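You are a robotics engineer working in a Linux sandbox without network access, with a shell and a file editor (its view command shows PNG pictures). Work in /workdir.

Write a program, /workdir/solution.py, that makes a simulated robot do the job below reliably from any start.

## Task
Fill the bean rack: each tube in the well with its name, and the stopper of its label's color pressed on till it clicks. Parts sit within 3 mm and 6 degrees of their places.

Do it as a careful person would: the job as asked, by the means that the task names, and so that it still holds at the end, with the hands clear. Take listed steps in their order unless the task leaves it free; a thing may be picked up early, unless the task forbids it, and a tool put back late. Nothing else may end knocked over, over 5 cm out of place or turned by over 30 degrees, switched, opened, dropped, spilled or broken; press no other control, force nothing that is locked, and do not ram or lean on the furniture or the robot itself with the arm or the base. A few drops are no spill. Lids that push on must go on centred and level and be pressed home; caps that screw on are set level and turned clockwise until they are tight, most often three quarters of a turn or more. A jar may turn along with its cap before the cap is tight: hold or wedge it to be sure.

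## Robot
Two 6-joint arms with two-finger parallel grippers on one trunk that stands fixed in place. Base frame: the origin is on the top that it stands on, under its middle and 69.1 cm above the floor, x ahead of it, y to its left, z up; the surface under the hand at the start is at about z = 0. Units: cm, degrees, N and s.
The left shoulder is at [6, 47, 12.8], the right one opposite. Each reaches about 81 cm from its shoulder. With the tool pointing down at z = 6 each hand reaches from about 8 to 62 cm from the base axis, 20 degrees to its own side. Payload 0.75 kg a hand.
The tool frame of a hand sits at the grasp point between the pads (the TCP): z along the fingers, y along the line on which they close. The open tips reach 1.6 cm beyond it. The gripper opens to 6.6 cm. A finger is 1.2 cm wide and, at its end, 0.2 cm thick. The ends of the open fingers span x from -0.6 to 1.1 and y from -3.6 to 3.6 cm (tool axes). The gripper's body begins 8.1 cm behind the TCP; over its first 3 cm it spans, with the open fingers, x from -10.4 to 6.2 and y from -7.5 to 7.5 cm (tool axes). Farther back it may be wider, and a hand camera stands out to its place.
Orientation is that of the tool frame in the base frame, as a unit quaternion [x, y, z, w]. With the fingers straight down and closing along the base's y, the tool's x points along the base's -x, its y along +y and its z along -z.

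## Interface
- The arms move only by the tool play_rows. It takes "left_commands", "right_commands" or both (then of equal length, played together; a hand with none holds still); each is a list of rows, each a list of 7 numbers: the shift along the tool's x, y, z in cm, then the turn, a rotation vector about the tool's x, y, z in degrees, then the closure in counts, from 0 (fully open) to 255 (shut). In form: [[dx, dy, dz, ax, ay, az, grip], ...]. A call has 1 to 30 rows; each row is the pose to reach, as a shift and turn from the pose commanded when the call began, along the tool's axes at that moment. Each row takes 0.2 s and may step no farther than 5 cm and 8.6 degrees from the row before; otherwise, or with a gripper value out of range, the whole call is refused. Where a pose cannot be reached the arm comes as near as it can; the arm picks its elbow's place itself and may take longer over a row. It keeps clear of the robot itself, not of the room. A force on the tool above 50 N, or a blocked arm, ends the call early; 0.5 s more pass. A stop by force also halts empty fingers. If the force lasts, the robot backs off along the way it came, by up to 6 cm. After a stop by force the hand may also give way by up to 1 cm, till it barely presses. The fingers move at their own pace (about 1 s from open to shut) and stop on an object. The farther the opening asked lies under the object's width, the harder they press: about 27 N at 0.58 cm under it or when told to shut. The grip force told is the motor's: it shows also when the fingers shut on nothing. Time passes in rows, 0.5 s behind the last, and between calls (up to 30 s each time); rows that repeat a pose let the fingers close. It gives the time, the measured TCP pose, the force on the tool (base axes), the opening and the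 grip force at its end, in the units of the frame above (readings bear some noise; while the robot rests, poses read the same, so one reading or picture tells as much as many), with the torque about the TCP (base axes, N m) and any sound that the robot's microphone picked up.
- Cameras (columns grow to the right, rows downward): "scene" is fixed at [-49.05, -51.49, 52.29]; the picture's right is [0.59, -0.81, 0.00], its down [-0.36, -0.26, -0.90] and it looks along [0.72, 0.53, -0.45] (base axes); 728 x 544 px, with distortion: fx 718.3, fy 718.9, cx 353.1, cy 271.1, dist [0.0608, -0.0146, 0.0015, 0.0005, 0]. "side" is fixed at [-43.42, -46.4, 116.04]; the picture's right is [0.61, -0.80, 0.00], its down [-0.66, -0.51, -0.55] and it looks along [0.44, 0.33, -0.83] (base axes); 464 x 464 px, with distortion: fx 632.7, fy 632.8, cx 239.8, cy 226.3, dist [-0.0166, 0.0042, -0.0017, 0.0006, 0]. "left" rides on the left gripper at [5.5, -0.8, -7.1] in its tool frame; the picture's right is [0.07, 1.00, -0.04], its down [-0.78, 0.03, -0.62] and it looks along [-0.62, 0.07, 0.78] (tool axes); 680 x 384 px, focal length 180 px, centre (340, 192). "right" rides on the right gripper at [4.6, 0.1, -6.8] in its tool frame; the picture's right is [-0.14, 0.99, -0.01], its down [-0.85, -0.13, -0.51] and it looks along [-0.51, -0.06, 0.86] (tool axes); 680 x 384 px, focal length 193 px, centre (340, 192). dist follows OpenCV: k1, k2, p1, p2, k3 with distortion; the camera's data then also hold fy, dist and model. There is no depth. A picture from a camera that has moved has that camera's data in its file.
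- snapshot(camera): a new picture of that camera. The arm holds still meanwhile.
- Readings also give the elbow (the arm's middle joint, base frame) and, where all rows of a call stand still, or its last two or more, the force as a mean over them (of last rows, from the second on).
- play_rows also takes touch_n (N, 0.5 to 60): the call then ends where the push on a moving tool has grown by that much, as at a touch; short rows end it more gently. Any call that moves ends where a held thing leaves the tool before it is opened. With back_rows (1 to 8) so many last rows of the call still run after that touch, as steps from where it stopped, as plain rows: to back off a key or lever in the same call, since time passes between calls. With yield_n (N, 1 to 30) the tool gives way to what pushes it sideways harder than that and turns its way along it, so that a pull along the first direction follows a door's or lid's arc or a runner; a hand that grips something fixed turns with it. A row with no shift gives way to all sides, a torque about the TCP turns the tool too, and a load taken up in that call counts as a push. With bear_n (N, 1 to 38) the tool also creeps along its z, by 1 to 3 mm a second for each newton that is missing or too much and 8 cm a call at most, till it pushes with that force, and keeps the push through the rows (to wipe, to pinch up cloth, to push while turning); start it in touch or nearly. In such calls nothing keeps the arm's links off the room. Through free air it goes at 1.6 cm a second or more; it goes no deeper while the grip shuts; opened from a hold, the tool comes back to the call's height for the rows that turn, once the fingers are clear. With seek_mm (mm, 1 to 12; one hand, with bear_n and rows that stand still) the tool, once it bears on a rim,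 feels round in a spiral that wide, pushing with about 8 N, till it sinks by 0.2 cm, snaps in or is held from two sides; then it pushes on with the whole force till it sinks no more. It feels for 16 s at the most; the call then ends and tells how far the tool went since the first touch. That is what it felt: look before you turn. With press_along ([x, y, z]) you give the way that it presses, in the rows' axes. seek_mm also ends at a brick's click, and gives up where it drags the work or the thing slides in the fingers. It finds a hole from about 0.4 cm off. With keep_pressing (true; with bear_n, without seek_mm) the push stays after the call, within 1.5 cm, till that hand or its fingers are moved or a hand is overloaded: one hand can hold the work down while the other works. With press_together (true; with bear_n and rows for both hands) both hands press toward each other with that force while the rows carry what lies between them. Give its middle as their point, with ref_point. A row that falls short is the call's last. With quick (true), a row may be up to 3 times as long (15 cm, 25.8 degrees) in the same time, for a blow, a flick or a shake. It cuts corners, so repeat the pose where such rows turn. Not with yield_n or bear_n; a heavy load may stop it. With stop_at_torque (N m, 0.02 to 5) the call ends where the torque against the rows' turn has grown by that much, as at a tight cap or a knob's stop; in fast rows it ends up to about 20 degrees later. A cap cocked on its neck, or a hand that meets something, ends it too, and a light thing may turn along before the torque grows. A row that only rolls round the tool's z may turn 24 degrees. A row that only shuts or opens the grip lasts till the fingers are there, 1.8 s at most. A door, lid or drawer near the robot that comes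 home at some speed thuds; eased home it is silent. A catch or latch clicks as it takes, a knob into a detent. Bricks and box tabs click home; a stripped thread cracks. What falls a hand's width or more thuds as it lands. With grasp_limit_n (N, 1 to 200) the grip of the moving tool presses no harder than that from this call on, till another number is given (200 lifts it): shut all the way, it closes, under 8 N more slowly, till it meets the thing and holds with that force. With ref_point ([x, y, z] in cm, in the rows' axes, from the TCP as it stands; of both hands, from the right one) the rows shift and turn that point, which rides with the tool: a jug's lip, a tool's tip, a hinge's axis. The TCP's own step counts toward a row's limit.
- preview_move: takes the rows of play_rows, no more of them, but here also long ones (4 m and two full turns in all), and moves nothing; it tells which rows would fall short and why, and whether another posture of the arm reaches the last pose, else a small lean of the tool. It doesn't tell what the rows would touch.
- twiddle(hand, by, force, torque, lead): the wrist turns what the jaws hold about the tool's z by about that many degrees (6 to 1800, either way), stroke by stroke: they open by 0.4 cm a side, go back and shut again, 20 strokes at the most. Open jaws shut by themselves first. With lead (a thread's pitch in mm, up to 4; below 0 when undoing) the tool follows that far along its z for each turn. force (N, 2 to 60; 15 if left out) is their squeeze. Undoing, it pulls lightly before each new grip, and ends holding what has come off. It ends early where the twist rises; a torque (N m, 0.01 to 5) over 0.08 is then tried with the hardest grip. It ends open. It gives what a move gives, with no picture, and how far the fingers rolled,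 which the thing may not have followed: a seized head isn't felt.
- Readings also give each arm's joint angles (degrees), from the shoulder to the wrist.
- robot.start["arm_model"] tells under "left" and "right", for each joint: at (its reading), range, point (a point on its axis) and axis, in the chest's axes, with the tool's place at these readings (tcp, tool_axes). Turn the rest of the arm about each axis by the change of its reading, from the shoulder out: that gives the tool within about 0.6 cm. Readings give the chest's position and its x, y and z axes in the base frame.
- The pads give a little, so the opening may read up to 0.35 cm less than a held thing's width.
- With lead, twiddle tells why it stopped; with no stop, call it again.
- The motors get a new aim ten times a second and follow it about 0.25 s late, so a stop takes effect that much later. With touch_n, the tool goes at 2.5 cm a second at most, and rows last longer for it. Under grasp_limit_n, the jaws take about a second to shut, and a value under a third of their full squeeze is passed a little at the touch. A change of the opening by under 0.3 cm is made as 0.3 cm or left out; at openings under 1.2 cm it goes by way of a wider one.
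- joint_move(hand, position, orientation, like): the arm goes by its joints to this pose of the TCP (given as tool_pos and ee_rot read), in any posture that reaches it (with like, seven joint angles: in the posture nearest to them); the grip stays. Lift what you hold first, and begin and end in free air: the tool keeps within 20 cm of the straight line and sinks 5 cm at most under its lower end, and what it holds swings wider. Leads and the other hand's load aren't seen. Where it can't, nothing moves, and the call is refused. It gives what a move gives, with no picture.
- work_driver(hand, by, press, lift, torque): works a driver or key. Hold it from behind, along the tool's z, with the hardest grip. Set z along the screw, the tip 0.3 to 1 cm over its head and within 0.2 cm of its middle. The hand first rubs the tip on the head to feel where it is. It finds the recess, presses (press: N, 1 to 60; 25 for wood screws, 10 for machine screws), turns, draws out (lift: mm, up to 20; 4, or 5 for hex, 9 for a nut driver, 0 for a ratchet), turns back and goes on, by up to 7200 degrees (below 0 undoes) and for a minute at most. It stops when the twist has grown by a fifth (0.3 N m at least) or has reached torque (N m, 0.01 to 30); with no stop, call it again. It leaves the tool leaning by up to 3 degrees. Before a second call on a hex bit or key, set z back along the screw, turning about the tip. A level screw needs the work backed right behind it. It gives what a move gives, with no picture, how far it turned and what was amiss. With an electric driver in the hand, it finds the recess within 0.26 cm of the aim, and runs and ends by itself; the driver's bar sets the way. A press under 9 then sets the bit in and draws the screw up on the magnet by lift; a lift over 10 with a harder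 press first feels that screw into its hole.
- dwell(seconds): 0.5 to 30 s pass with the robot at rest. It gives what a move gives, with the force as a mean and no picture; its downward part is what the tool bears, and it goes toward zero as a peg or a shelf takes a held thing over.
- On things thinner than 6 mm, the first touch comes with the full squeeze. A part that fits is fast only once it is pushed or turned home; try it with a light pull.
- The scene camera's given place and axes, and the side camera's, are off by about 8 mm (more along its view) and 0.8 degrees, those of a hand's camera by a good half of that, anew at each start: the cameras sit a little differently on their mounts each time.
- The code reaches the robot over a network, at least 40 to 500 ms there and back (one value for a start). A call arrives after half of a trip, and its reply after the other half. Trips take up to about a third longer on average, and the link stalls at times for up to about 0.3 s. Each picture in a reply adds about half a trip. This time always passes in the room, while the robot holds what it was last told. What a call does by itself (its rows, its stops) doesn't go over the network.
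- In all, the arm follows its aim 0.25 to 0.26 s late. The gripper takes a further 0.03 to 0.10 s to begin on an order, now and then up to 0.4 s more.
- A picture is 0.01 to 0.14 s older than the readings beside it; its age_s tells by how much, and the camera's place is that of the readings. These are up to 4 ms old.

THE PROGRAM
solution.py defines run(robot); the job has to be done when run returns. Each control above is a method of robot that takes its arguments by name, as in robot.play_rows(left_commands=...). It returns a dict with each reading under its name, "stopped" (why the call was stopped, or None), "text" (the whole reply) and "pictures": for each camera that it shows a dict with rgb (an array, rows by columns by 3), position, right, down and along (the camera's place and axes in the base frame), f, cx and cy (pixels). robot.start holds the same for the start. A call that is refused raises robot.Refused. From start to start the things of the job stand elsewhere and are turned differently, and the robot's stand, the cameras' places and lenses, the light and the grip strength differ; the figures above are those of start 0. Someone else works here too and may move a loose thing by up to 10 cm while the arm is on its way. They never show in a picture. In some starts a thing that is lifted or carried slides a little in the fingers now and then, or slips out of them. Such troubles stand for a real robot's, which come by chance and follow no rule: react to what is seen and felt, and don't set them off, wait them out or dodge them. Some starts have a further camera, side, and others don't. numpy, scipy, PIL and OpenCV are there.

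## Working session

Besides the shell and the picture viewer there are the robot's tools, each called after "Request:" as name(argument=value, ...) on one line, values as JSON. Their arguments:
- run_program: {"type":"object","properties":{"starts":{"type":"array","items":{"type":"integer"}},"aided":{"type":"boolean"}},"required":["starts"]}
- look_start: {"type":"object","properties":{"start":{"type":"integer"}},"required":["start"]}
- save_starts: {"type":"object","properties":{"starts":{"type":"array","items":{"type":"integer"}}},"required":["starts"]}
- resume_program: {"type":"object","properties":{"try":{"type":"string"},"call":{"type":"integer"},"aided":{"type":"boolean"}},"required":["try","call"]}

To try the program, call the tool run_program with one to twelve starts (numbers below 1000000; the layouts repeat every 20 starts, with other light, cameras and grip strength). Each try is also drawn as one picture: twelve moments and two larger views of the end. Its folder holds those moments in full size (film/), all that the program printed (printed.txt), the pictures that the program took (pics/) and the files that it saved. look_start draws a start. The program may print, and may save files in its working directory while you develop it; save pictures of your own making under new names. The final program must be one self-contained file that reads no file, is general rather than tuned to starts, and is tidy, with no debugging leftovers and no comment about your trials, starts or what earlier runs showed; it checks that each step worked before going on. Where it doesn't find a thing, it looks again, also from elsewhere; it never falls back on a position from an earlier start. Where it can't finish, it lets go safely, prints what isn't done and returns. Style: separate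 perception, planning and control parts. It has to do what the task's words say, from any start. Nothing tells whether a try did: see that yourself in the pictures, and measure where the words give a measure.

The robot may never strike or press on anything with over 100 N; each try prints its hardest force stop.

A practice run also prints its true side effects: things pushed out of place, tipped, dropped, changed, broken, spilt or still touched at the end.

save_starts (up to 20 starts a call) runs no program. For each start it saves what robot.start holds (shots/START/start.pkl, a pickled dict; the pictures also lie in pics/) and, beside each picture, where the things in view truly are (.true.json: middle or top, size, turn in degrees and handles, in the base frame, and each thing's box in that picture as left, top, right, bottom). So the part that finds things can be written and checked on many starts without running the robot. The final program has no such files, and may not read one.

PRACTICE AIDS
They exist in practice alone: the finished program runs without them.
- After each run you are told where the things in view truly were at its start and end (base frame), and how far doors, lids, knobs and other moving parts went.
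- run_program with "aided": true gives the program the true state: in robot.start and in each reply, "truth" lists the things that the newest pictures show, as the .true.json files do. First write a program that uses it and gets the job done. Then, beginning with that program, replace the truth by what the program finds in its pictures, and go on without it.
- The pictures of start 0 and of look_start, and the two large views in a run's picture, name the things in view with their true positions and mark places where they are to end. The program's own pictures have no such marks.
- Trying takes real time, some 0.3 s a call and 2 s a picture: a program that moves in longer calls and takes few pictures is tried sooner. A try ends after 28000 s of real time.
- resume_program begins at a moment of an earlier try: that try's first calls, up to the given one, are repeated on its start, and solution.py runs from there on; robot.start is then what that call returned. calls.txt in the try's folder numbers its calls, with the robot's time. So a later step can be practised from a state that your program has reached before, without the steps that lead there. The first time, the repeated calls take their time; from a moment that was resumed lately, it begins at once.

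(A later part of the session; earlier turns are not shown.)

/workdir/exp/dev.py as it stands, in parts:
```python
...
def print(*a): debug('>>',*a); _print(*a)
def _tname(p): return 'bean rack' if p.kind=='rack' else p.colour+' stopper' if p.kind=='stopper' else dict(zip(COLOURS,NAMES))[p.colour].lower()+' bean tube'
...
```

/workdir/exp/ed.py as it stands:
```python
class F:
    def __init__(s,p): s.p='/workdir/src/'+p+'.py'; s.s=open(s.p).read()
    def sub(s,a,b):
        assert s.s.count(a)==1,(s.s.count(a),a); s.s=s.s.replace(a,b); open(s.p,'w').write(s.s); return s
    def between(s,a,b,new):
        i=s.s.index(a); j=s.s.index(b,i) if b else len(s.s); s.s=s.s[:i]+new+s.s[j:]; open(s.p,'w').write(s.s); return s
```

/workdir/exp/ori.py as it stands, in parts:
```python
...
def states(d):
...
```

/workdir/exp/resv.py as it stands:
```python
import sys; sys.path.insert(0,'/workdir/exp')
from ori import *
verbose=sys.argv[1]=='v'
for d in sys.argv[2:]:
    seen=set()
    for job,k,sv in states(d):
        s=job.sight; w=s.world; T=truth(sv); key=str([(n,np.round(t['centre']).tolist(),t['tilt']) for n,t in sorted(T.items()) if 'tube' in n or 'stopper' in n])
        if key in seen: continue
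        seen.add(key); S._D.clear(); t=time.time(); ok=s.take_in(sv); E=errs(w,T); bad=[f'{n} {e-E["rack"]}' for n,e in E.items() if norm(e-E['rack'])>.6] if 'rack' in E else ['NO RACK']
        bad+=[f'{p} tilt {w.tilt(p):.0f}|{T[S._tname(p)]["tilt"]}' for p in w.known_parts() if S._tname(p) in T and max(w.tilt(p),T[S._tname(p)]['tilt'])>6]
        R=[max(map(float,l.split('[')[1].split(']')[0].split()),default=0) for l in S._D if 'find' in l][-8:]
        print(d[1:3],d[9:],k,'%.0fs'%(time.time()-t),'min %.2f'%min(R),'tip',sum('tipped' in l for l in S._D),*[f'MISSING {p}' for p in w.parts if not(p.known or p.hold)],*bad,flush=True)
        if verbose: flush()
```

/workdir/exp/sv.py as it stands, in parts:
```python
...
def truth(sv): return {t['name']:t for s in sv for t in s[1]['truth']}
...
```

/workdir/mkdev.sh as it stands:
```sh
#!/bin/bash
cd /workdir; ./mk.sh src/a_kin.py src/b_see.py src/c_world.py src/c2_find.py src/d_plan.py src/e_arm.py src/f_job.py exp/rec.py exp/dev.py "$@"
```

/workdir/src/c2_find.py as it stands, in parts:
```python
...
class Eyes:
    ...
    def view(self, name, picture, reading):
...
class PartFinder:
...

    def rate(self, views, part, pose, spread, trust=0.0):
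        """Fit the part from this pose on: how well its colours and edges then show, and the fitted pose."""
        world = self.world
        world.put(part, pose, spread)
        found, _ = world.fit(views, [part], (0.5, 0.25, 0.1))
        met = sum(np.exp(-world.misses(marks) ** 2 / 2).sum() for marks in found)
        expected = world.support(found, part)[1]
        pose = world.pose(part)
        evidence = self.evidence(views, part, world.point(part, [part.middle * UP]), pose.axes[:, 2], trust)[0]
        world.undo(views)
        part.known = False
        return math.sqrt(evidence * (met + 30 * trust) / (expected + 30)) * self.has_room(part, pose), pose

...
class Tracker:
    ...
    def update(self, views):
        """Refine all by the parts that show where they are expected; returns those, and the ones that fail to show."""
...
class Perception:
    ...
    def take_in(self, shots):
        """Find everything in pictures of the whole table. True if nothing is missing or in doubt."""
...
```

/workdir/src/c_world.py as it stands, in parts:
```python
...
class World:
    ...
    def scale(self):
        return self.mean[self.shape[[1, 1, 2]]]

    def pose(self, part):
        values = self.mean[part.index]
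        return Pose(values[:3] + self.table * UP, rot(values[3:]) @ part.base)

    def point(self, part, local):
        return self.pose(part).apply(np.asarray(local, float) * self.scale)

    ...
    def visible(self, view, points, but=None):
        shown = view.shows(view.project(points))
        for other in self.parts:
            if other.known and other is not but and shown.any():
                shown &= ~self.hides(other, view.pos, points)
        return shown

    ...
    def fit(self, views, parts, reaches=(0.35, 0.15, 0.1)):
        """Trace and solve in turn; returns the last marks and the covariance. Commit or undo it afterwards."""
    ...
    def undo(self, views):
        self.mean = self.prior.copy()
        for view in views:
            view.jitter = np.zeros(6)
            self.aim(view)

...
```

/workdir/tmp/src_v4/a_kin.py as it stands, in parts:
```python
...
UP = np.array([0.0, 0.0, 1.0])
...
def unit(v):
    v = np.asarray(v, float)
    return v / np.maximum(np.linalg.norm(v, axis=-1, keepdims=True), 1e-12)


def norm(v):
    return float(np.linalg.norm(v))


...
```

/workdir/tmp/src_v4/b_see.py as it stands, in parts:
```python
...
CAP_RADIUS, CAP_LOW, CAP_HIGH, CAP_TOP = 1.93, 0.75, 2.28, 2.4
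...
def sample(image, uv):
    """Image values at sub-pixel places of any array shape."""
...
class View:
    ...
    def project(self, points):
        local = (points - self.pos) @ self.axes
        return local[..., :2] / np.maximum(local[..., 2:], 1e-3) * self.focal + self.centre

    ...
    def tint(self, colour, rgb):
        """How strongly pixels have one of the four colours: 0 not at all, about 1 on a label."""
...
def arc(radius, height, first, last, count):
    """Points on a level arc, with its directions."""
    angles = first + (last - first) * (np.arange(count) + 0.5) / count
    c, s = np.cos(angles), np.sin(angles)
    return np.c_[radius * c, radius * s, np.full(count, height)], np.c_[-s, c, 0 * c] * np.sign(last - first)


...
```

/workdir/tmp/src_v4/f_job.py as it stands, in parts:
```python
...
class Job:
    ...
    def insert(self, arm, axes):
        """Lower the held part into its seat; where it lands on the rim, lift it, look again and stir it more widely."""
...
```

View /workdir/tmp/g.png

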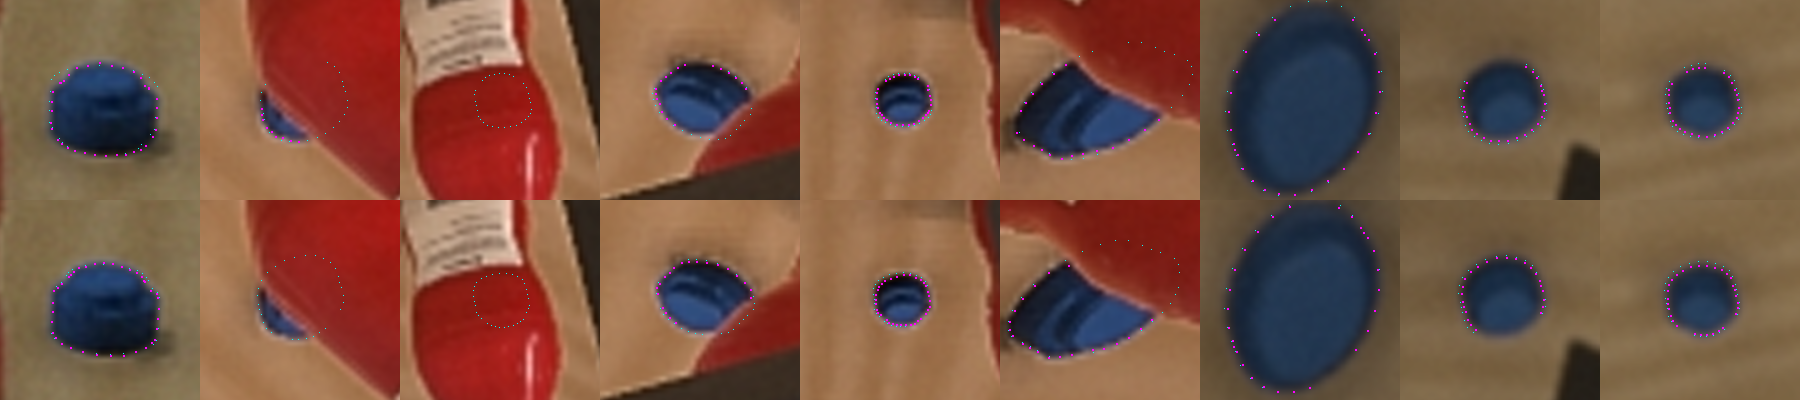

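```bash
cd /workdir && export OPENBLAS_NUM_THREADS=1; grep -n "^CAP_\|^PLUG\|^RESTS\|^BAND\|^TUBE" -A1 src/*.py | head -30; cat > exp/face.py <<'E'
import sys; sys.path.insert(0,'/workdir/exp')
from ori import *
def cue(w,views,p,share):
    top=w.point(p,CAP_TOP/2*UP)+CAP_TOP/2*w.scale[2]*UP; R=[];W=[]
    for v in views:
        way=v.pos-top; az=math.atan2(way[1],way[0])
        pts=top+np.array([arc(r,0,az-.9,az+.9,7)[0] for r in (0.5,share*CAP_RADIUS)])*w.scale
        if not w.visible(v,pts,but=p).all(): continue
        uv=v.project(pts); rgb=sample(v.sharp,uv)
        if v.tint(p.colour,rgb).min()<.3*p.vivid: continue
        g=rgb.mean(axis=(1,2)); R.append(g[1]/g[0]); W.append(norm(uv[1,3]-uv[0,3])**2*norm(unit(way)[:2]))
    return round(np.average(R,weights=W),2) if R else None
for d in sys.argv[1:]:
  done=set()
  for job,k,sv in states(d):
    s=job.sight; w=s.world; T=truth(sv)
    inv=[p for p in w.stoppers.values() if S._tname(p) in T and T[S._tname(p)]['tilt']>170 and p not in done]
    if k and not inv: continue
    done.update(inv); s.take_in(sv); views=[s.eyes.view(*x) for x in sv]
    for p in inv or w.stoppers.values():
        w.fit(views,[p],(.25,.1)); print(d,p,T[S._tname(p)]['tilt'],[cue(w,views,p,sh) for sh in (.75,.8,.85,.9)],flush=True); w.undo(views)
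E
timeout 500 python exp/face.py 012_start23 012_start26 012_start34 > tmp/v0.txt & timeout 500 python exp/face.py 012_start36 012_start37 013_start22 > tmp/v1.txt; wait; cat tmp/v0.txt tmp/v1.txt | sed 's/np.float..(\([0-9.]*\))/\1/g'
```

```text
src/b_see.py:10:TUBE_RADIUS, TUBE_HEIGHT = 1.75, 8.8
src/b_see.py:11:BAND_RADIUS, BAND_LOW, BAND_HIGH = 1.69, 3.45, 5.9
src/b_see.py-12-RIM_RADIUS, RIM_WIDTH = 1.66, 0.22
src/b_see.py:13:CAP_RADIUS, CAP_LOW, CAP_HIGH, CAP_TOP = 1.93, 0.75, 2.28, 2.4
src/b_see.py:14:PLUG_RADIUS, PLUG_DEPTH = 1.5, 0.8
src/b_see.py-15-RACK_HALF = np.array([12.5, 4.5])
--
src/b_see.py:21:RESTS = {"tube": {0: (BAND_LOW + BAND_HIGH) / 2, 90: TUBE_RADIUS},
src/b_see.py-22-         "stopper": {0: (CAP_LOW + CAP_TOP) / 2, 53: 2.04, 90: CAP_RADIUS, 180: (CAP_TOP - CAP_LOW) / 2}}
012_start23 blue stopper 0 [0.99, 0.98, 0.96, 0.92]
012_start23 yellow stopper 0 [1.01, 1.01, 1.01, 0.96]
012_start23 red stopper 0 [0.99, 0.99, 0.97, 0.91]
012_start23 green stopper 0 [1.0, 0.99, 0.96, 0.89]
012_start23 blue stopper 180 [0.74, 0.71, 0.69, 0.69]
012_start26 blue stopper 0 [1.01, 1.01, 0.97, 0.92]
012_start26 yellow stopper 0 [1.01, 1.01, 0.99, 0.92]
012_start26 red stopper 0 [1.0, 0.99, 0.97, 0.92]
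012_start26 green stopper 0 [1.0, 1.0, 0.97, 0.92]
012_start26 red stopper 180 [0.82, 0.75, 0.68, 0.64]
012_start34 blue stopper 0 [0.98, 0.96, 0.93, 0.88]
012_start34 yellow stopper 0 [1.0, 0.99, 0.97, 0.92]
012_start34 red stopper 0 [0.99, 0.98, 0.96, 0.92]
012_start34 green stopper 0 [1.0, 1.0, 0.97, 0.92]
012_start34 green stopper 180 [0.8, 0.73, 0.69, 0.66]
012_start36 blue stopper 0 [1.0, 1.0, 0.99, 0.91]
012_start36 yellow stopper 0 [1.01, 1.02, 1.01, 0.98]
012_start36 red stopper 0 [1.0, 1.01, 0.99, 0.93]
012_start36 green stopper 0 [1.01, 1.02, 1.0, 0.94]
012_start36 green stopper 180 [0.69, 0.62, 0.55, 0.52]
012_start37 blue stopper 0 [0.99, 0.98, 0.96, 0.92]
012_start37 yellow stopper 0 [1.0, 0.99, 0.96, 0.93]
012_start37 red stopper 0 [0.98, 0.96, 0.93, 0.89]
012_start37 green stopper 0 [0.99, 0.98, 0.95, 0.89]
012_start37 yellow stopper 180 [0.72, 0.66, 0.62, 0.59]
013_start22 blue stopper 0 [0.99, 0.97, 0.94, 0.88]
013_start22 yellow stopper 0 [1.01, 1.0, 0.98, 0.94]
013_start22 red stopper 0 [0.99, 0.98, 0.97, 0.95]
013_start22 green stopper 0 [0.99, 0.98, 0.95, 0.88]
013_start22 yellow stopper 180 [0.91, 0.84, 0.74, 0.68]
```

```bash
cd /workdir && export OPENBLAS_NUM_THREADS=1; python - <<'E'
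import sys; sys.path.insert(0,'exp')
from ed import F
f=F('c2_find')
f.sub('''    def rate(self, views, part, pose, spread, trust=0.0):''','''    def way_up(self, views, stopper):
        """1 if the lit top of a level stopper is as wide as its cap, -1 if it is only as wide as its plug."""
        world = self.world
        top = world.point(stopper, CAP_TOP / 2 * UP) + CAP_TOP / 2 * world.scale[2] * UP
        ratios, weights = [0.82], [0.01]
        for view in views:
            sight = unit(view.pos - top)
            bearing = math.atan2(sight[1], sight[0])
            near_side = arc(CAP_RADIUS * world.scale[0], 0, bearing - 0.9, bearing + 0.9, 7)[0]
            points = top + np.multiply.outer([0.26, 0.85], near_side)
            uv = view.project(points)
            rgb = sample(view.sharp, uv)
            painted = view.tint(stopper.colour, rgb) > 0.3 * stopper.vivid
            if (painted & world.visible(view, points, but=stopper)).all():
                ratios.append(rgb[1].mean() / (rgb[0].mean() + 1e-6))
                weights.append(norm(uv[1, 3] - uv[0, 3]) ** 2 * norm(sight[:2]))
        return np.interp(np.average(ratios, weights=weights), [0.76, 0.88], [-1, 1])

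    def rate(self, views, part, pose, spread, trust=0.0):''')
f.sub('''pose.axes[:, 2], trust)[0]
        world.undo(views)''','''pose.axes[:, 2], trust)[0]
        if part.kind == "stopper" and abs(pose.axes[2, 2]) > 0.99:
            evidence *= 0.88 + 0.12 * pose.axes[2, 2] * self.way_up(views, part)
        world.undo(views)''')
E
./mkdev.sh; (timeout 570 python exp/resv.py q 013_start22 012_start23 012_start24 012_start26 > tmp/v0.txt 2>&1 & timeout 570 python exp/resv.py q 012_start34 012_start35 012_start36 012_start37 > tmp/v1.txt 2>&1; wait); cat tmp/v0.txt tmp/v1.txt | cut -c1-200
```

```text
2336 solution.py
13 22 0 27s min 0.60 tip 3
13 22 2 13s min 0.57 tip 4
13 22 3 23s min 0.45 tip 3 red tube tilt 86|90
13 22 4 16s min 0.60 tip 3 red tube tilt 90|90 yellow stopper tilt 180|180
13 22 5 16s min 0.61 tip 3 red tube tilt 90|90 yellow stopper tilt 90|90
13 22 6 17s min 0.60 tip 3 red tube tilt 90|90
13 22 7 18s min 0.59 tip 3 red tube tilt 90|90
12 23 0 16s min 0.80 tip 1
12 23 1 15s min 0.59 tip 1 yellow tube tilt 90|90
12 23 3 13s min 0.61 tip 1 yellow tube tilt 90|90 blue stopper tilt 180|180
12 23 4 4s min 0.72 tip 0 yellow tube tilt 90|90
12 24 0 12s min 0.77 tip 0
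12 24 1 4s min 0.71 tip 0
12 24 2 13s min 0.65 tip 1 green stopper tilt 53|53
12 24 3 4s min 0.68 tip 1
12 24 4 8s min 0.65 tip 1 green stopper tilt 34|37
12 24 5 8s min 0.68 tip 1 green stopper tilt 24|27
12 24 6 4s min 0.65 tip 0
12 26 0 15s min 0.76 tip 1
12 26 1 5s min 0.77 tip 0 red stopper tilt 180|180
12 26 2 4s min 0.78 tip 0
12 34 0 13s min 0.61 tip 0
12 34 1 12s min 0.53 tip 0 red tube tilt 87|90
12 34 2 10s min 0.67 tip 1 red tube tilt 90|90 green stopper tilt 180|180
12 34 3 8s min 0.66 tip 1 red tube tilt 90|90 green stopper tilt 180|180
12 35 0 12s min 0.65 tip 0
12 35 1 10s min 0.69 tip 0 yellow tube tilt 90|90
12 35 2 4s min 0.68 tip 0
12 35 3 12s min 0.57 tip 1
12 35 4 8s min 0.71 tip 1
12 35 5 4s min 0.63 tip 0
12 36 0 13s min 0.80 tip 0
12 36 1 5s min 0.69 tip 0
12 36 2 4s min 0.79 tip 0 green stopper tilt 180|180
12 36 3 8s min 0.79 tip 1 green stopper tilt 90|90
12 36 4 4s min 0.78 tip 0
12 37 0 16s min 0.58 tip 0
12 37 1 10s min 0.41 tip 0
12 37 2 5s min 0.62 tip 0 yellow stopper tilt 180|180
12 37 3 4s min 0.57 tip 0
```

Request:
resume_program(try="014_start107", call=77, aided=true)

```text
start 107: the program ran to its end; ended at 879 s after 381 calls; force stops 0; side effects: none; picture: runs/017_start107/film.png
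truly, at the start (base frame, cm): peru bean tube middle [34.1, 23.7, 3.7], turned 80.0 degrees; decaf bean tube middle [41.1, 4.8, 3.7], turned 36.0 degrees; kenya bean tube middle [45.7, -18.1, 3.7], turned -156.0 degrees; java bean tube middle [15.5, -30.5, 3.7], turned 82.0 degrees; green stopper middle [19.9, -19.0, 0.4], turned -76.0 degrees; yellow stopper middle [34.3, 11.6, 0.4], turned 130.0 degrees; red stopper middle [43.9, -5.8, 0.4], turned 129.0 degrees; blue stopper middle [18.9, 4.6, 0.4], turned 64.0 degrees; bean rack middle [30.9, -9.0, 0.8], turned -94.0 degrees; scrap tray middle [39.4, 33.2, 0.2], turned -108.0 degrees; dish soap middle [63.8, -2.3, 10.4], turned 22.0 degrees; white pail middle [40.6, -44.3, 7.0], turned 68.0 degrees; red seal middle [35.1, 46.1, 0.0], turned 64.0 degrees
truly, at the end (base frame, cm): peru bean tube middle [33.1, 0.3, 4.3], turned 74.0 degrees; decaf bean tube middle [32.7, -6.1, 4.3], turned -22.0 degrees; kenya bean tube middle [32.2, -12.3, 4.3], turned -179.0 degrees; java bean tube middle [31.8, -18.6, 4.3], turned 69.0 degrees; green stopper middle [33.1, 0.3, 9.3], turned 9.0 degrees; yellow stopper middle [32.7, -6.1, 9.3], turned 115.0 degrees; red stopper middle [32.2, -12.3, 9.3], turned 119.0 degrees; blue stopper middle [31.8, -18.6, 9.3], turned 5.0 degrees; white pail middle [40.6, -44.3, 7.0], turned 68.0 degrees; red seal middle [35.1, 46.1, 0.0], turned 64.0 degrees; scrap tray middle [39.4, 33.2, 0.2], turned -108.0 degrees; cracked seal middle [42.0, 50.4, 0.0], turned 124.0 degrees; tap leaflet middle [61.0, 53.8, 12.3], turned -91.0 degrees
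Setback: the red tube is not where it was.
Setback: the red tube slipped out of the fingers.
The bean rack is filled.
```

Request:
run_program(starts=[40,41,42,43,44,45,46,47,48,49,50,51], aided=true)

```text
start 40: the program ran to its end; ended at 511 s after 322 calls; force stops 0; side effects: none; picture: runs/018_start40/film.png
truly, at the start (base frame, cm): java bean tube middle [44.6, 16.3, 4.6], turned -19.0 degrees; decaf bean tube middle [40.4, 11.3, 4.6], turned -150.0 degrees; kenya bean tube middle [28.0, -27.3, 4.6], turned 161.0 degrees; peru bean tube middle [38.9, -11.9, 4.6], turned 9.0 degrees; blue stopper middle [4.9, -30.0, 1.2], turned -89.0 degrees; yellow stopper middle [35.1, -31.1, 1.2], turned -67.0 degrees; red stopper middle [17.4, 12.4, 1.2], turned -141.0 degrees; green stopper middle [18.1, -11.5, 1.2], turned -56.0 degrees; bean rack middle [30.7, -5.1, 1.6], turned -103.0 degrees; steel pitcher middle [32.2, 23.3, 6.7], turned -127.0 degrees; coffee tin middle [55.3, -14.6, 5.0], turned 172.0 degrees
truly, at the end (base frame, cm): java bean tube middle [34.0, 3.1, 5.2], turned 37.0 degrees; decaf bean tube middle [32.7, -2.6, 5.2], turned 164.0 degrees; kenya bean tube middle [31.3, -8.3, 5.2], turned -169.0 degrees; peru bean tube middle [30.1, -14.1, 5.2], turned 107.0 degrees; blue stopper middle [34.0, 3.1, 10.3], turned -76.0 degrees; yellow stopper middle [32.7, -2.6, 10.3], turned -22.0 degrees; red stopper middle [31.3, -8.3, 10.3], turned -148.0 degrees; green stopper middle [30.1, -14.1, 10.3], turned -134.0 degrees; steel pitcher middle [32.2, 23.3, 6.7], turned -127.0 degrees; red seal middle [24.5, 51.9, 0.9], turned 97.0 degrees; scrap tray middle [37.7, 41.8, 1.0], turned -126.0 degrees; cracked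 seal middle [44.2, 55.5, 0.9], turned 111.0 degrees; drip nozzle middle [17.5, -73.7, 5.9], turned 68.0 degrees; valve block middle [17.5, -73.7, 4.2], turned -112.0 degrees
Setback: the blue stopper is not where it was.
The bean rack is filled.

start 41: the program ran to its end; ended at 519 s after 323 calls; force stops 0; side effects: none; picture: runs/018_start41/film.png
truly, at the start (base frame, cm): peru bean tube middle [29.6, -29.1, 4.1], turned -157.0 degrees; kenya bean tube middle [37.3, 22.1, 4.1], turned 113.0 degrees; decaf bean tube middle [46.8, -18.2, 4.1], turned -76.0 degrees; java bean tube middle [42.4, 8.1, 4.1], turned -119.0 degrees; green stopper middle [30.7, 19.3, 1.0], turned 121.0 degrees; red stopper middle [26.4, -20.4, 1.0], turned -108.0 degrees; yellow stopper middle [6.6, 15.0, 1.0], turned 34.0 degrees; blue stopper middle [19.0, -5.8, 1.0], turned 86.0 degrees; dish soap middle [44.1, -5.7, 11.1], turned 39.0 degrees; bean rack middle [29.0, -1.6, 1.4], turned -95.0 degrees; scrap tray middle [34.3, 41.1, 0.9], turned -50.0 degrees
truly, at the end (base frame, cm): peru bean tube middle [31.1, 6.9, 4.7], turned -111.0 degrees; kenya bean tube middle [30.5, 1.2, 4.7], turned 29.0 degrees; decaf bean tube middle [30.1, -4.6, 4.7], turned 9.0 degrees; java bean tube middle [29.6, -10.4, 4.7], turned -127.0 degrees; green stopper middle [31.1, 6.9, 9.3], turned 36.0 degrees; red stopper middle [30.5, 1.2, 9.3], turned -97.0 degrees; yellow stopper middle [30.1, -4.6, 9.3], turned 42.0 degrees; blue stopper middle [29.6, -10.4, 9.3], turned 10.0 degrees; scrap tray middle [34.3, 41.1, 0.9], turned -50.0 degrees; red seal middle [25.0, 51.9, 0.7], turned 127.0 degrees; cracked seal middle [43.2, 51.8, 0.7], turned 100.0 degrees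; drip nozzle middle [29.0, -67.5, 2.8], turned 117.0 degrees; valve block middle [29.0, -67.5, 1.0], turned -63.0 degrees; tap leaflet middle [56.7, 65.3, 13.3], turned -90.0 degrees
The bean rack is filled.

start 42: the program ran to its end; ended at 474 s after 302 calls; force stops 0; side effects: none; picture: runs/018_start42/film.png
truly, at the start (base frame, cm): kenya bean tube middle [50.2, -9.2, 3.5], turned 13.0 degrees; java bean tube middle [36.4, -0.6, 3.5], turned -106.0 degrees; decaf bean tube middle [23.2, 31.3, 3.5], turned -158.0 degrees; peru bean tube middle [8.4, -2.4, 3.5], turned -87.0 degrees; red stopper middle [31.5, -32.2, 0.5], turned -53.0 degrees; blue stopper middle [15.4, 16.5, 0.5], turned 136.0 degrees; yellow stopper middle [21.4, -22.8, 0.5], turned -144.0 degrees; green stopper middle [13.1, -8.4, 0.5], turned 89.0 degrees; white pail middle [44.8, 21.7, 7.2], turned -82.0 degrees; bean rack middle [26.6, -1.3, 0.9], turned -90.0 degrees; coffee tin middle [60.3, 3.6, 4.4], turned -41.0 degrees; dish soap middle [57.3, -22.1, 10.7], turned 172.0 degrees; scrap tray middle [32.0, 42.8, 0.6], turned -63.0 degrees
truly, at the end (base frame, cm): kenya bean tube middle [28.1, 8.1, 4.1], turned 114.0 degrees; java bean tube middle [28.1, 1.8, 4.1], turned -56.0 degrees; decaf bean tube middle [28.1, -4.4, 4.1], turned 57.0 degrees; peru bean tube middle [28.2, -10.6, 4.1], turned 171.0 degrees; red stopper middle [28.1, 8.1, 8.6], turned -29.0 degrees; blue stopper middle [28.1, 1.8, 8.6], turned 130.0 degrees; yellow stopper middle [28.1, -4.4, 8.6], turned -109.0 degrees; green stopper middle [28.2, -10.6, 8.6], turned 112.0 degrees; scrap tray middle [32.0, 42.8, 0.6], turned -63.0 degrees; red seal middle [20.0, 51.5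, 0.4], turned 77.0 degrees; cracked seal middle [35.8, 58.0, 0.4], turned 56.0 degrees; white pail middle [44.8, 21.7, 7.2], turned -82.0 degrees; drip nozzle middle [25.5, -67.5, 2.9], turned 123.0 degrees; tap leaflet middle [47.6, 64.4, 12.5], turned -84.0 degrees; valve block middle [25.5, -67.5, 1.2], turned -57.0 degrees; dish soap middle [57.3, -22.1, 10.7], turned 172.0 degrees
The bean rack is filled.

start 43: the program ran to its end; ended at 526 s after 309 calls; force stops 0; side effects: none; picture: runs/018_start43/film.png
truly, at the start (base frame, cm): java bean tube middle [32.0, -6.6, 4.1], turned -140.0 degrees; peru bean tube middle [6.7, -16.8, 4.1], turned 44.0 degrees; kenya bean tube middle [37.1, -24.3, 4.1], turned -166.0 degrees; decaf bean tube middle [18.4, 17.2, 4.1], turned 0.0 degrees; blue stopper middle [49.9, 17.0, 1.0], turned -56.0 degrees; green stopper middle [29.1, 17.0, 1.0], turned -117.0 degrees; red stopper middle [41.3, -7.2, 1.0], turned 120.0 degrees; yellow stopper middle [37.2, -16.7, 1.0], turned -25.0 degrees; coffee tin middle [46.2, 3.9, 4.9], turned 6.0 degrees; bean rack middle [22.6, -4.3, 1.4], turned -96.0 degrees; scrap tray middle [27.8, 37.7, 1.0], turned -51.0 degrees; cracked seal middle [33.2, 45.7, 0.8], turned 66.0 degrees
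truly, at the end (base frame, cm): java bean tube middle [24.9, 4.4, 4.7], turned -82.0 degrees; peru bean tube middle [24.4, -1.6, 4.7], turned 24.0 degrees; kenya bean tube middle [23.7, -7.3, 4.7], turned -137.0 degrees; decaf bean tube middle [23.2, -13.1, 4.7], turned 29.0 degrees; blue stopper middle [24.9, 4.4, 9.4], turned -138.0 degrees; green stopper middle [24.4, -1.6, 9.4], turned 166.0 degrees; red stopper middle [23.7, -7.3, 9.4], turned -73.0 degrees; yellow stopper middle [23.2, -13.1, 9.4], turned 9.0 degrees; scrap tray middle [27.8, 37.7, 1.0], turned -51.0 degrees; cracked seal middle [33.2, 45.7, 0.8], turned 66.0 degrees; red seal middle [25.9, 49.6, 0.8], turned 137.0 degrees; tap leaflet middle [54.9, 60.8, 13.7], turned -115.0 degrees
The bean rack is filled.

start 44: the program ran to its end; ended at 478 s after 288 calls; force stops 0; side effects: none; picture: runs/018_start44/film.png
truly, at the start (base frame, cm): decaf bean tube middle [33.1, -19.6, 3.7], turned 17.0 degrees; java bean tube middle [20.8, 34.9, 3.7], turned 63.0 degrees; peru bean tube middle [40.0, 9.8, 3.7], turned -108.0 degrees; kenya bean tube middle [17.2, 20.3, 3.7], turned 74.0 degrees; yellow stopper middle [37.8, -14.5, 0.4], turned 112.0 degrees; blue stopper middle [17.5, -5.7, 0.4], turned 83.0 degrees; green stopper middle [16.6, 13.1, 0.4], turned 129.0 degrees; red stopper middle [28.4, 23.6, 0.4], turned 15.0 degrees; bean rack middle [30.2, 4.4, 0.8], turned -85.0 degrees; coffee tin middle [56.7, 4.5, 4.2], turned 140.0 degrees; scrap tray middle [32.0, 44.4, 0.2], turned -43.0 degrees
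truly, at the end (base frame, cm): decaf bean tube middle [30.7, 13.1, 4.3], turned 9.0 degrees; java bean tube middle [31.2, 7.3, 4.3], turned 15.0 degrees; peru bean tube middle [31.8, 1.6, 4.3], turned 180.0 degrees; kenya bean tube middle [32.4, -4.1, 4.3], turned 77.0 degrees; yellow stopper middle [30.7, 13.1, 9.2], turned 105.0 degrees; blue stopper middle [31.2, 7.3, 9.2], turned 73.0 degrees; green stopper middle [31.8, 1.6, 9.2], turned 126.0 degrees; red stopper middle [32.4, -4.1, 9.2], turned 13.0 degrees; scrap tray middle [32.0, 44.4, 0.2], turned -43.0 degrees; red seal middle [26.6, 54.3, 0.1], turned 58.0 degrees; cracked seal middle [33.1, 61.4, 0.1], turned 148.0 degrees; drip nozzle middle [21.0, -65.1, -2.1], turned 54.0 degrees; tap leaflet middle [51.8, 66.3, 13.1], turned -101.0 degrees; valve block middle [21.0, -65.1, -3.9], turned -126.0 degrees
The bean rack is filled.

start 45: the program ran to its end; ended at 530 s after 303 calls; force stops 0; side effects: none; picture: runs/018_start45/film.png
truly, at the start (base frame, cm): decaf bean tube middle [25.9, 15.6, 3.9], turned -15.0 degrees; java bean tube middle [51.6, -6.2, 3.9], turned -62.0 degrees; kenya bean tube middle [34.1, -19.3, 3.9], turned -52.0 degrees; peru bean tube middle [57.2, -28.7, 3.9], turned 68.0 degrees; yellow stopper middle [41.7, -19.2, 0.4], turned -110.0 degrees; blue stopper middle [52.1, 23.2, 0.4], turned 53.0 degrees; red stopper middle [19.3, -1.3, 0.4], turned 50.0 degrees; green stopper middle [28.2, 8.6, 0.4], turned -151.0 degrees; bean rack middle [39.7, 1.5, 0.8], turned -76.0 degrees; steel pitcher middle [18.8, -28.1, 5.8], turned -108.0 degrees; white pail middle [46.3, -46.3, 6.9], turned -159.0 degrees; dish soap middle [70.0, 11.3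, 10.3], turned -114.0 degrees; scrap tray middle [32.2, 40.3, 0.2], turned -39.0 degrees
truly, at the end (base frame, cm): decaf bean tube middle [38.9, 10.6, 4.5], turned -34.0 degrees; java bean tube middle [40.3, 4.8, 4.5], turned -90.0 degrees; kenya bean tube middle [41.7, -0.9, 4.5], turned -105.0 degrees; peru bean tube middle [43.1, -6.7, 4.5], turned 155.0 degrees; yellow stopper middle [38.9, 10.6, 9.7], turned -24.0 degrees; blue stopper middle [40.3, 4.8, 9.7], turned 0.0 degrees; red stopper middle [41.7, -0.9, 9.7], turned 56.0 degrees; green stopper middle [43.1, -6.7, 9.7], turned 137.0 degrees; steel pitcher middle [18.8, -28.1, 5.8], turned -108.0 degrees; scrap tray middle [32.2, 40.3, 0.2], turned -39.0 degrees; white pail middle [46.3, -46.3, 6.9], turned -159.0 degrees; red seal middle [26.4, 60.0, -0.1], turned 97.0 degrees; cracked seal middle [34.6, 58.1, -0.1], turned 132.0 degrees; drip nozzle middle [52.8, -66.9, 6.9], turned 111.0 degrees; slotted board middle [27.6, -76.2, 4.5], turned -85.0 degrees
The bean rack is filled.

start 46: the program ran to its end; ended at 599 s after 293 calls; force stops 0; side effects: none; picture: runs/018_start46/film.png
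truly, at the start (base frame, cm): peru bean tube middle [43.5, -1.0, 3.8], turned -33.0 degrees; decaf bean tube middle [25.4, 25.0, 3.8], turned 175.0 degrees; java bean tube middle [28.5, -16.0, 3.8], turned 60.0 degrees; kenya bean tube middle [0.8, 29.2, 3.8], turned 107.0 degrees; green stopper middle [16.1, 6.3, 0.4], turned -153.0 degrees; yellow stopper middle [18.1, -10.7, 0.4], turned 59.0 degrees; blue stopper middle [44.8, -11.3, 0.4], turned -149.0 degrees; red stopper middle [46.0, 24.9, 0.4], turned -110.0 degrees; bean rack middle [30.5, 8.7, 0.9], turned -88.0 degrees; coffee tin middle [54.8, 35.9, 4.2], turned -2.0 degrees; drip nozzle middle [36.0, -59.4, 4.4], turned 108.0 degrees; valve block middle [36.0, -59.4, 2.7], turned -72.0 degrees; scrap tray middle [28.1, 50.1, 0.4], turned -136.0 degrees
truly, at the end (base frame, cm): peru bean tube middle [31.6, 17.1, 4.5], turned -55.0 degrees; decaf bean tube middle [31.8, 11.5, 4.5], turned 138.0 degrees; java bean tube middle [32.0, 6.0, 4.5], turned 70.0 degrees; kenya bean tube middle [32.1, 0.2, 4.5], turned 90.0 degrees; green stopper middle [31.6, 17.1, 9.6], turned -171.0 degrees; yellow stopper middle [31.8, 11.5, 9.6], turned 53.0 degrees; blue stopper middle [32.0, 6.0, 9.6], turned -113.0 degrees; red stopper middle [32.1, 0.2, 9.6], turned -82.0 degrees; scrap tray middle [28.1, 50.1, 0.4], turned -136.0 degrees; drip nozzle middle [36.0, -59.4, 4.4], turned 108.0 degrees; valve block middle [36.0, -59.4, 2.7], turned -72.0 degrees; red seal middle [26.1, 61.3, 0.1], turned 113.0 degrees; cracked seal middle [35.7, 60.6, 0.1], turned 115.0 degrees; slotted board middle [17.5, -66.6, 2.0], turned -85.0 degrees; coffee tin middle [54.8, 35.9, 4.2], turned -2.0 degrees; white drip cone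 middle [40.9, -66.5, 2.3], turned 59.0 degrees
The bean rack is filled.

start 47: the program ran to its end; ended at 569 s after 304 calls; force stops 0; side effects: none; picture: runs/018_start47/film.png
truly, at the start (base frame, cm): peru bean tube middle [34.1, 23.7, 3.7], turned 80.0 degrees; decaf bean tube middle [41.1, 4.8, 3.7], turned 36.0 degrees; kenya bean tube middle [45.7, -18.1, 3.7], turned -156.0 degrees; java bean tube middle [15.5, -30.5, 3.7], turned 82.0 degrees; green stopper middle [19.9, -19.0, 0.4], turned -76.0 degrees; yellow stopper middle [34.3, 11.6, 0.4], turned 130.0 degrees; red stopper middle [43.9, -5.8, 0.4], turned 129.0 degrees; blue stopper middle [18.9, 4.6, 0.4], turned 64.0 degrees; white pail middle [40.6, -44.3, 7.0], turned 68.0 degrees; bean rack middle [30.9, -9.0, 0.8], turned -94.0 degrees; scrap tray middle [39.4, 33.2, 0.2], turned -108.0 degrees; dish soap middle [63.8, -2.3, 10.4], turned 22.0 degrees; red seal middle [35.1, 46.1, 0.0], turned 64.0 degrees
truly, at the end (base frame, cm): peru bean tube middle [33.1, 0.3, 4.3], turned 74.0 degrees; decaf bean tube middle [32.7, -6.0, 4.3], turned -37.0 degrees; kenya bean tube middle [32.3, -12.2, 4.3], turned -109.0 degrees; java bean tube middle [31.8, -18.6, 4.3], turned 71.0 degrees; green stopper middle [33.1, 0.3, 9.3], turned 9.0 degrees; yellow stopper middle [32.7, -6.0, 9.3], turned 103.0 degrees; red stopper middle [32.3, -12.2, 9.3], turned -151.0 degrees; blue stopper middle [31.8, -18.6, 9.3], turned 5.0 degrees; white pail middle [40.6, -44.3, 7.0], turned 68.0 degrees; red seal middle [35.1, 46.1, 0.0], turned 64.0 degrees; scrap tray middle [39.4, 33.2, 0.2], turned -108.0 degrees; cracked seal middle [42.0, 50.4, 0.0], turned 124.0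 degrees; tap leaflet middle [61.0, 53.8, 12.3], turned -91.0 degrees
The bean rack is filled.

start 48: the program ran to its end; ended at 526 s after 289 calls; force stops 0; side effects: none; picture: runs/018_start48/film.png
truly, at the start (base frame, cm): kenya bean tube middle [50.5, -30.8, 3.5], turned 46.0 degrees; java bean tube middle [20.0, -5.2, 3.5], turned -39.0 degrees; decaf bean tube middle [35.9, 21.9, 3.5], turned -41.0 degrees; peru bean tube middle [26.8, -23.8, 3.5], turned -126.0 degrees; red stopper middle [41.3, -5.6, 0.4], turned 51.0 degrees; blue stopper middle [26.8, -37.8, 0.4], turned 163.0 degrees; yellow stopper middle [17.4, 14.6, 0.4], turned 86.0 degrees; green stopper middle [31.9, 29.0, 0.4], turned -59.0 degrees; bean rack middle [30.5, -3.3, 0.8], turned -86.0 degrees; coffee tin middle [40.0, -20.9, 4.3], turned -117.0 degrees; scrap tray middle [30.9, 42.0, 0.4], turned -116.0 degrees; dish soap middle [61.9, -20.5, 10.5], turned 7.0 degrees; cracked seal middle [30.3, 51.6, 0.2], turned 138.0 degrees
truly, at the end (base frame, cm): kenya bean tube middle [31.3, 5.1, 4.1], turned 180.0 degrees; java bean tube middle [31.6, -0.4, 4.1], turned -35.0 degrees; decaf bean tube middle [32.0, -6.0, 4.1], turned -81.0 degrees; peru bean tube middle [32.4, -11.7, 4.1], turned 177.0 degrees; red stopper middle [31.3, 5.1, 8.7], turned -24.0 degrees; blue stopper middle [31.6, -0.4, 8.7], turned -130.0 degrees; yellow stopper middle [32.0, -6.0, 8.7], turned 78.0 degrees; green stopper middle [32.4, -11.7, 8.7], turned 150.0 degrees; scrap tray middle [30.9, 42.0, 0.4], turned -116.0 degrees; cracked seal middle [30.3, 51.6, 0.2], turned 138.0 degrees; red seal middle [21.8, 55.7, 0.2], turned 66.0 degrees; coffee tin middle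 [40.0, -20.9, 4.3], turned -117.0 degrees; tap leaflet middle [51.6, 66.4, 13.2], turned -96.0 degrees; drip nozzle middle [30.8, -74.3, 4.5], turned 134.0 degrees; valve block middle [30.8, -74.3, 2.9], turned -46.0 degrees
The bean rack is filled.

start 49: the program ran to its end; ended at 936 s after 469 calls; force stops 0; side effects: none; picture: runs/018_start49/film.png
truly, at the start (base frame, cm): decaf bean tube middle [33.2, -28.7, 3.7], turned -122.0 degrees; kenya bean tube middle [38.7, 6.7, 3.7], turned -178.0 degrees; peru bean tube middle [40.7, 29.6, 3.7], turned -149.0 degrees; java bean tube middle [20.5, 24.7, 3.7], turned -137.0 degrees; yellow stopper middle [7.2, 16.6, 0.4], turned 92.0 degrees; red stopper middle [43.0, 0.8, 0.4], turned -29.0 degrees; green stopper middle [15.9, 8.9, 0.4], turned -4.0 degrees; blue stopper middle [41.2, -19.9, 0.4], turned 27.0 degrees; bean rack middle [30.1, 1.8, 0.8], turned -87.0 degrees; coffee tin middle [59.9, -23.1, 4.2], turned 39.0 degrees; scrap tray middle [33.8, 54.2, 0.3], turned -149.0 degrees; cracked seal middle [38.6, 62.6, 0.0], turned 126.0 degrees
truly, at the end (base frame, cm): decaf bean tube middle [30.9, 10.8, 4.3], turned -123.0 degrees; kenya bean tube middle [31.3, 4.8, 4.3], turned 100.0 degrees; peru bean tube middle [31.6, -1.0, 4.3], turned 146.0 degrees; java bean tube middle [32.0, -7.0, 4.3], turned 17.0 degrees; yellow stopper middle [30.9, 10.8, 9.1], turned 124.0 degrees; red stopper middle [31.3, 4.8, 9.1], turned -36.0 degrees; green stopper middle [31.6, -1.0, 9.1], turned 9.0 degrees; blue stopper middle [32.0, -7.0, 9.1], turned 96.0 degrees; scrap tray middle [33.8, 54.2, 0.3], turned -149.0 degrees; drip nozzle middle [34.3, -63.6, 3.2], turned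 101.0 degrees; valve block middle [34.3, -63.6, 1.4], turned -79.0 degrees; red seal middle [26.4, 64.7, 0.0], turned 40.0 degrees; cracked seal middle [38.6, 62.6, 0.0], turned 126.0 degrees; white drip cone middle [33.4, -70.5, 1.1], turned 90.0 degrees; narrow board middle [18.4, -73.0, 0.7], turned -90.0 degrees
Setback: the blue tube slipped out of the fingers.
Setback: the blue tube is not where it was.
Setback: the blue stopper is not where it was.
The bean rack is filled.

start 50: the program ran to its end; ended at 557 s after 293 calls; force stops 0; side effects: none; picture: runs/018_start50/film.png
truly, at the start (base frame, cm): java bean tube middle [36.8, -19.2, 3.8], turned 127.0 degrees; kenya bean tube middle [19.6, -37.9, 3.8], turned 7.0 degrees; peru bean tube middle [46.3, 14.5, 3.8], turned 83.0 degrees; decaf bean tube middle [21.4, 2.6, 3.8], turned -71.0 degrees; blue stopper middle [24.7, 14.4, 0.6], turned -130.0 degrees; red stopper middle [44.6, -21.4, 0.6], turned -107.0 degrees; green stopper middle [26.0, 30.4, 0.6], turned -153.0 degrees; yellow stopper middle [21.0, -17.7, 0.6], turned 165.0 degrees; bean rack middle [35.9, -0.7, 1.0], turned -96.0 degrees; coffee tin middle [27.7, -27.9, 4.4], turned 25.0 degrees; white pail middle [62.4, 2.7, 7.2], turned -177.0 degrees; dish soap middle [52.5, 27.4, 10.7], turned -159.0 degrees; scrap tray middle [44.8, 45.9, 0.5], turned -77.0 degrees
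truly, at the end (base frame, cm): java bean tube middle [38.3, 8.0, 4.4], turned -94.0 degrees; kenya bean tube middle [37.6, 2.2, 4.4], turned -80.0 degrees; peru bean tube middle [37.0, -3.8, 4.4], turned 34.0 degrees; decaf bean tube middle [36.3, -9.7, 4.4], turned -93.0 degrees; blue stopper middle [38.3, 8.0, 9.2], turned -121.0 degrees; red stopper middle [37.6, 2.2, 9.2], turned -54.0 degrees; green stopper middle [37.0, -3.8, 9.2], turned 132.0 degrees; yellow stopper middle [36.3, -9.7, 9.2], turned 153.0 degrees; coffee tin middle [27.7, -27.9, 4.4], turned 25.0 degrees; scrap tray middle [44.8, 45.9, 0.5], turned -77.0 degrees; drip nozzle middle [23.8, -65.1, 2.5], turned 131.0 degrees; red seal middle [34.9, 60.4, 0.3], turned 81.0 degrees; dish soap middle [52.5, 27.4, 10.7], turned -159.0 degrees; valve block middle [23.8, -65.1, 0.8], turned -49.0 degrees
The bean rack is filled.

start 51: the program ran to its end; ended at 609 s after 320 calls; force stops 0; side effects: none; picture: runs/018_start51/film.png
truly, at the start (base frame, cm): decaf bean tube middle [40.4, -5.3, 4.3], turned -135.0 degrees; java bean tube middle [29.4, -15.1, 4.3], turned -7.0 degrees; peru bean tube middle [35.8, 31.5, 4.3], turned -171.0 degrees; kenya bean tube middle [41.8, 12.4, 4.3], turned 42.0 degrees; yellow stopper middle [39.1, -29.3, 1.0], turned 102.0 degrees; blue stopper middle [43.0, 27.1, 1.0], turned -130.0 degrees; green stopper middle [15.8, 8.6, 1.0], turned 93.0 degrees; red stopper middle [21.5, -6.3, 1.0], turned -30.0 degrees; bean rack middle [31.9, 9.7, 1.4], turned -86.0 degrees; coffee tin middle [51.8, -30.3, 4.8], turned -140.0 degrees; white pail middle [60.1, 38.5, 7.6], turned 31.0 degrees; scrap tray middle [36.0, 51.4, 0.8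], turned -77.0 degrees
truly, at the end (base frame, cm): decaf bean tube middle [32.6, 18.4, 4.9], turned -157.0 degrees; java bean tube middle [32.9, 12.6, 4.9], turned 27.0 degrees; peru bean tube middle [33.5, 6.9, 4.9], turned 130.0 degrees; kenya bean tube middle [33.9, 1.2, 4.9], turned 12.0 degrees; yellow stopper middle [32.6, 18.4, 9.9], turned -177.0 degrees; blue stopper middle [32.9, 12.6, 9.9], turned 176.0 degrees; green stopper middle [33.5, 6.9, 9.9], turned 83.0 degrees; red stopper middle [33.9, 1.2, 9.9], turned 6.0 degrees; drip nozzle middle [26.9, -57.2, 4.3], turned 50.0 degrees; valve block middle [26.9, -57.2, 2.7], turned -130.0 degrees; scrap tray middle [36.0, 51.4, 0.8], turned -77.0 degrees; red seal middle [25.1, 63.6, 0.7], turned 107.0 degrees; coffee tin middle [51.8, -30.3, 4.8], turned -140.0 degrees; cracked seal middle [32.4, 64.9, 0.7], turned 94.0 degrees; narrow board middle [18.8, -67.9, 2.1], turned -94.0 degrees; white pail middle [60.1, 38.5, 7.6], turned 31.0 degrees
The bean rack is filled.
```

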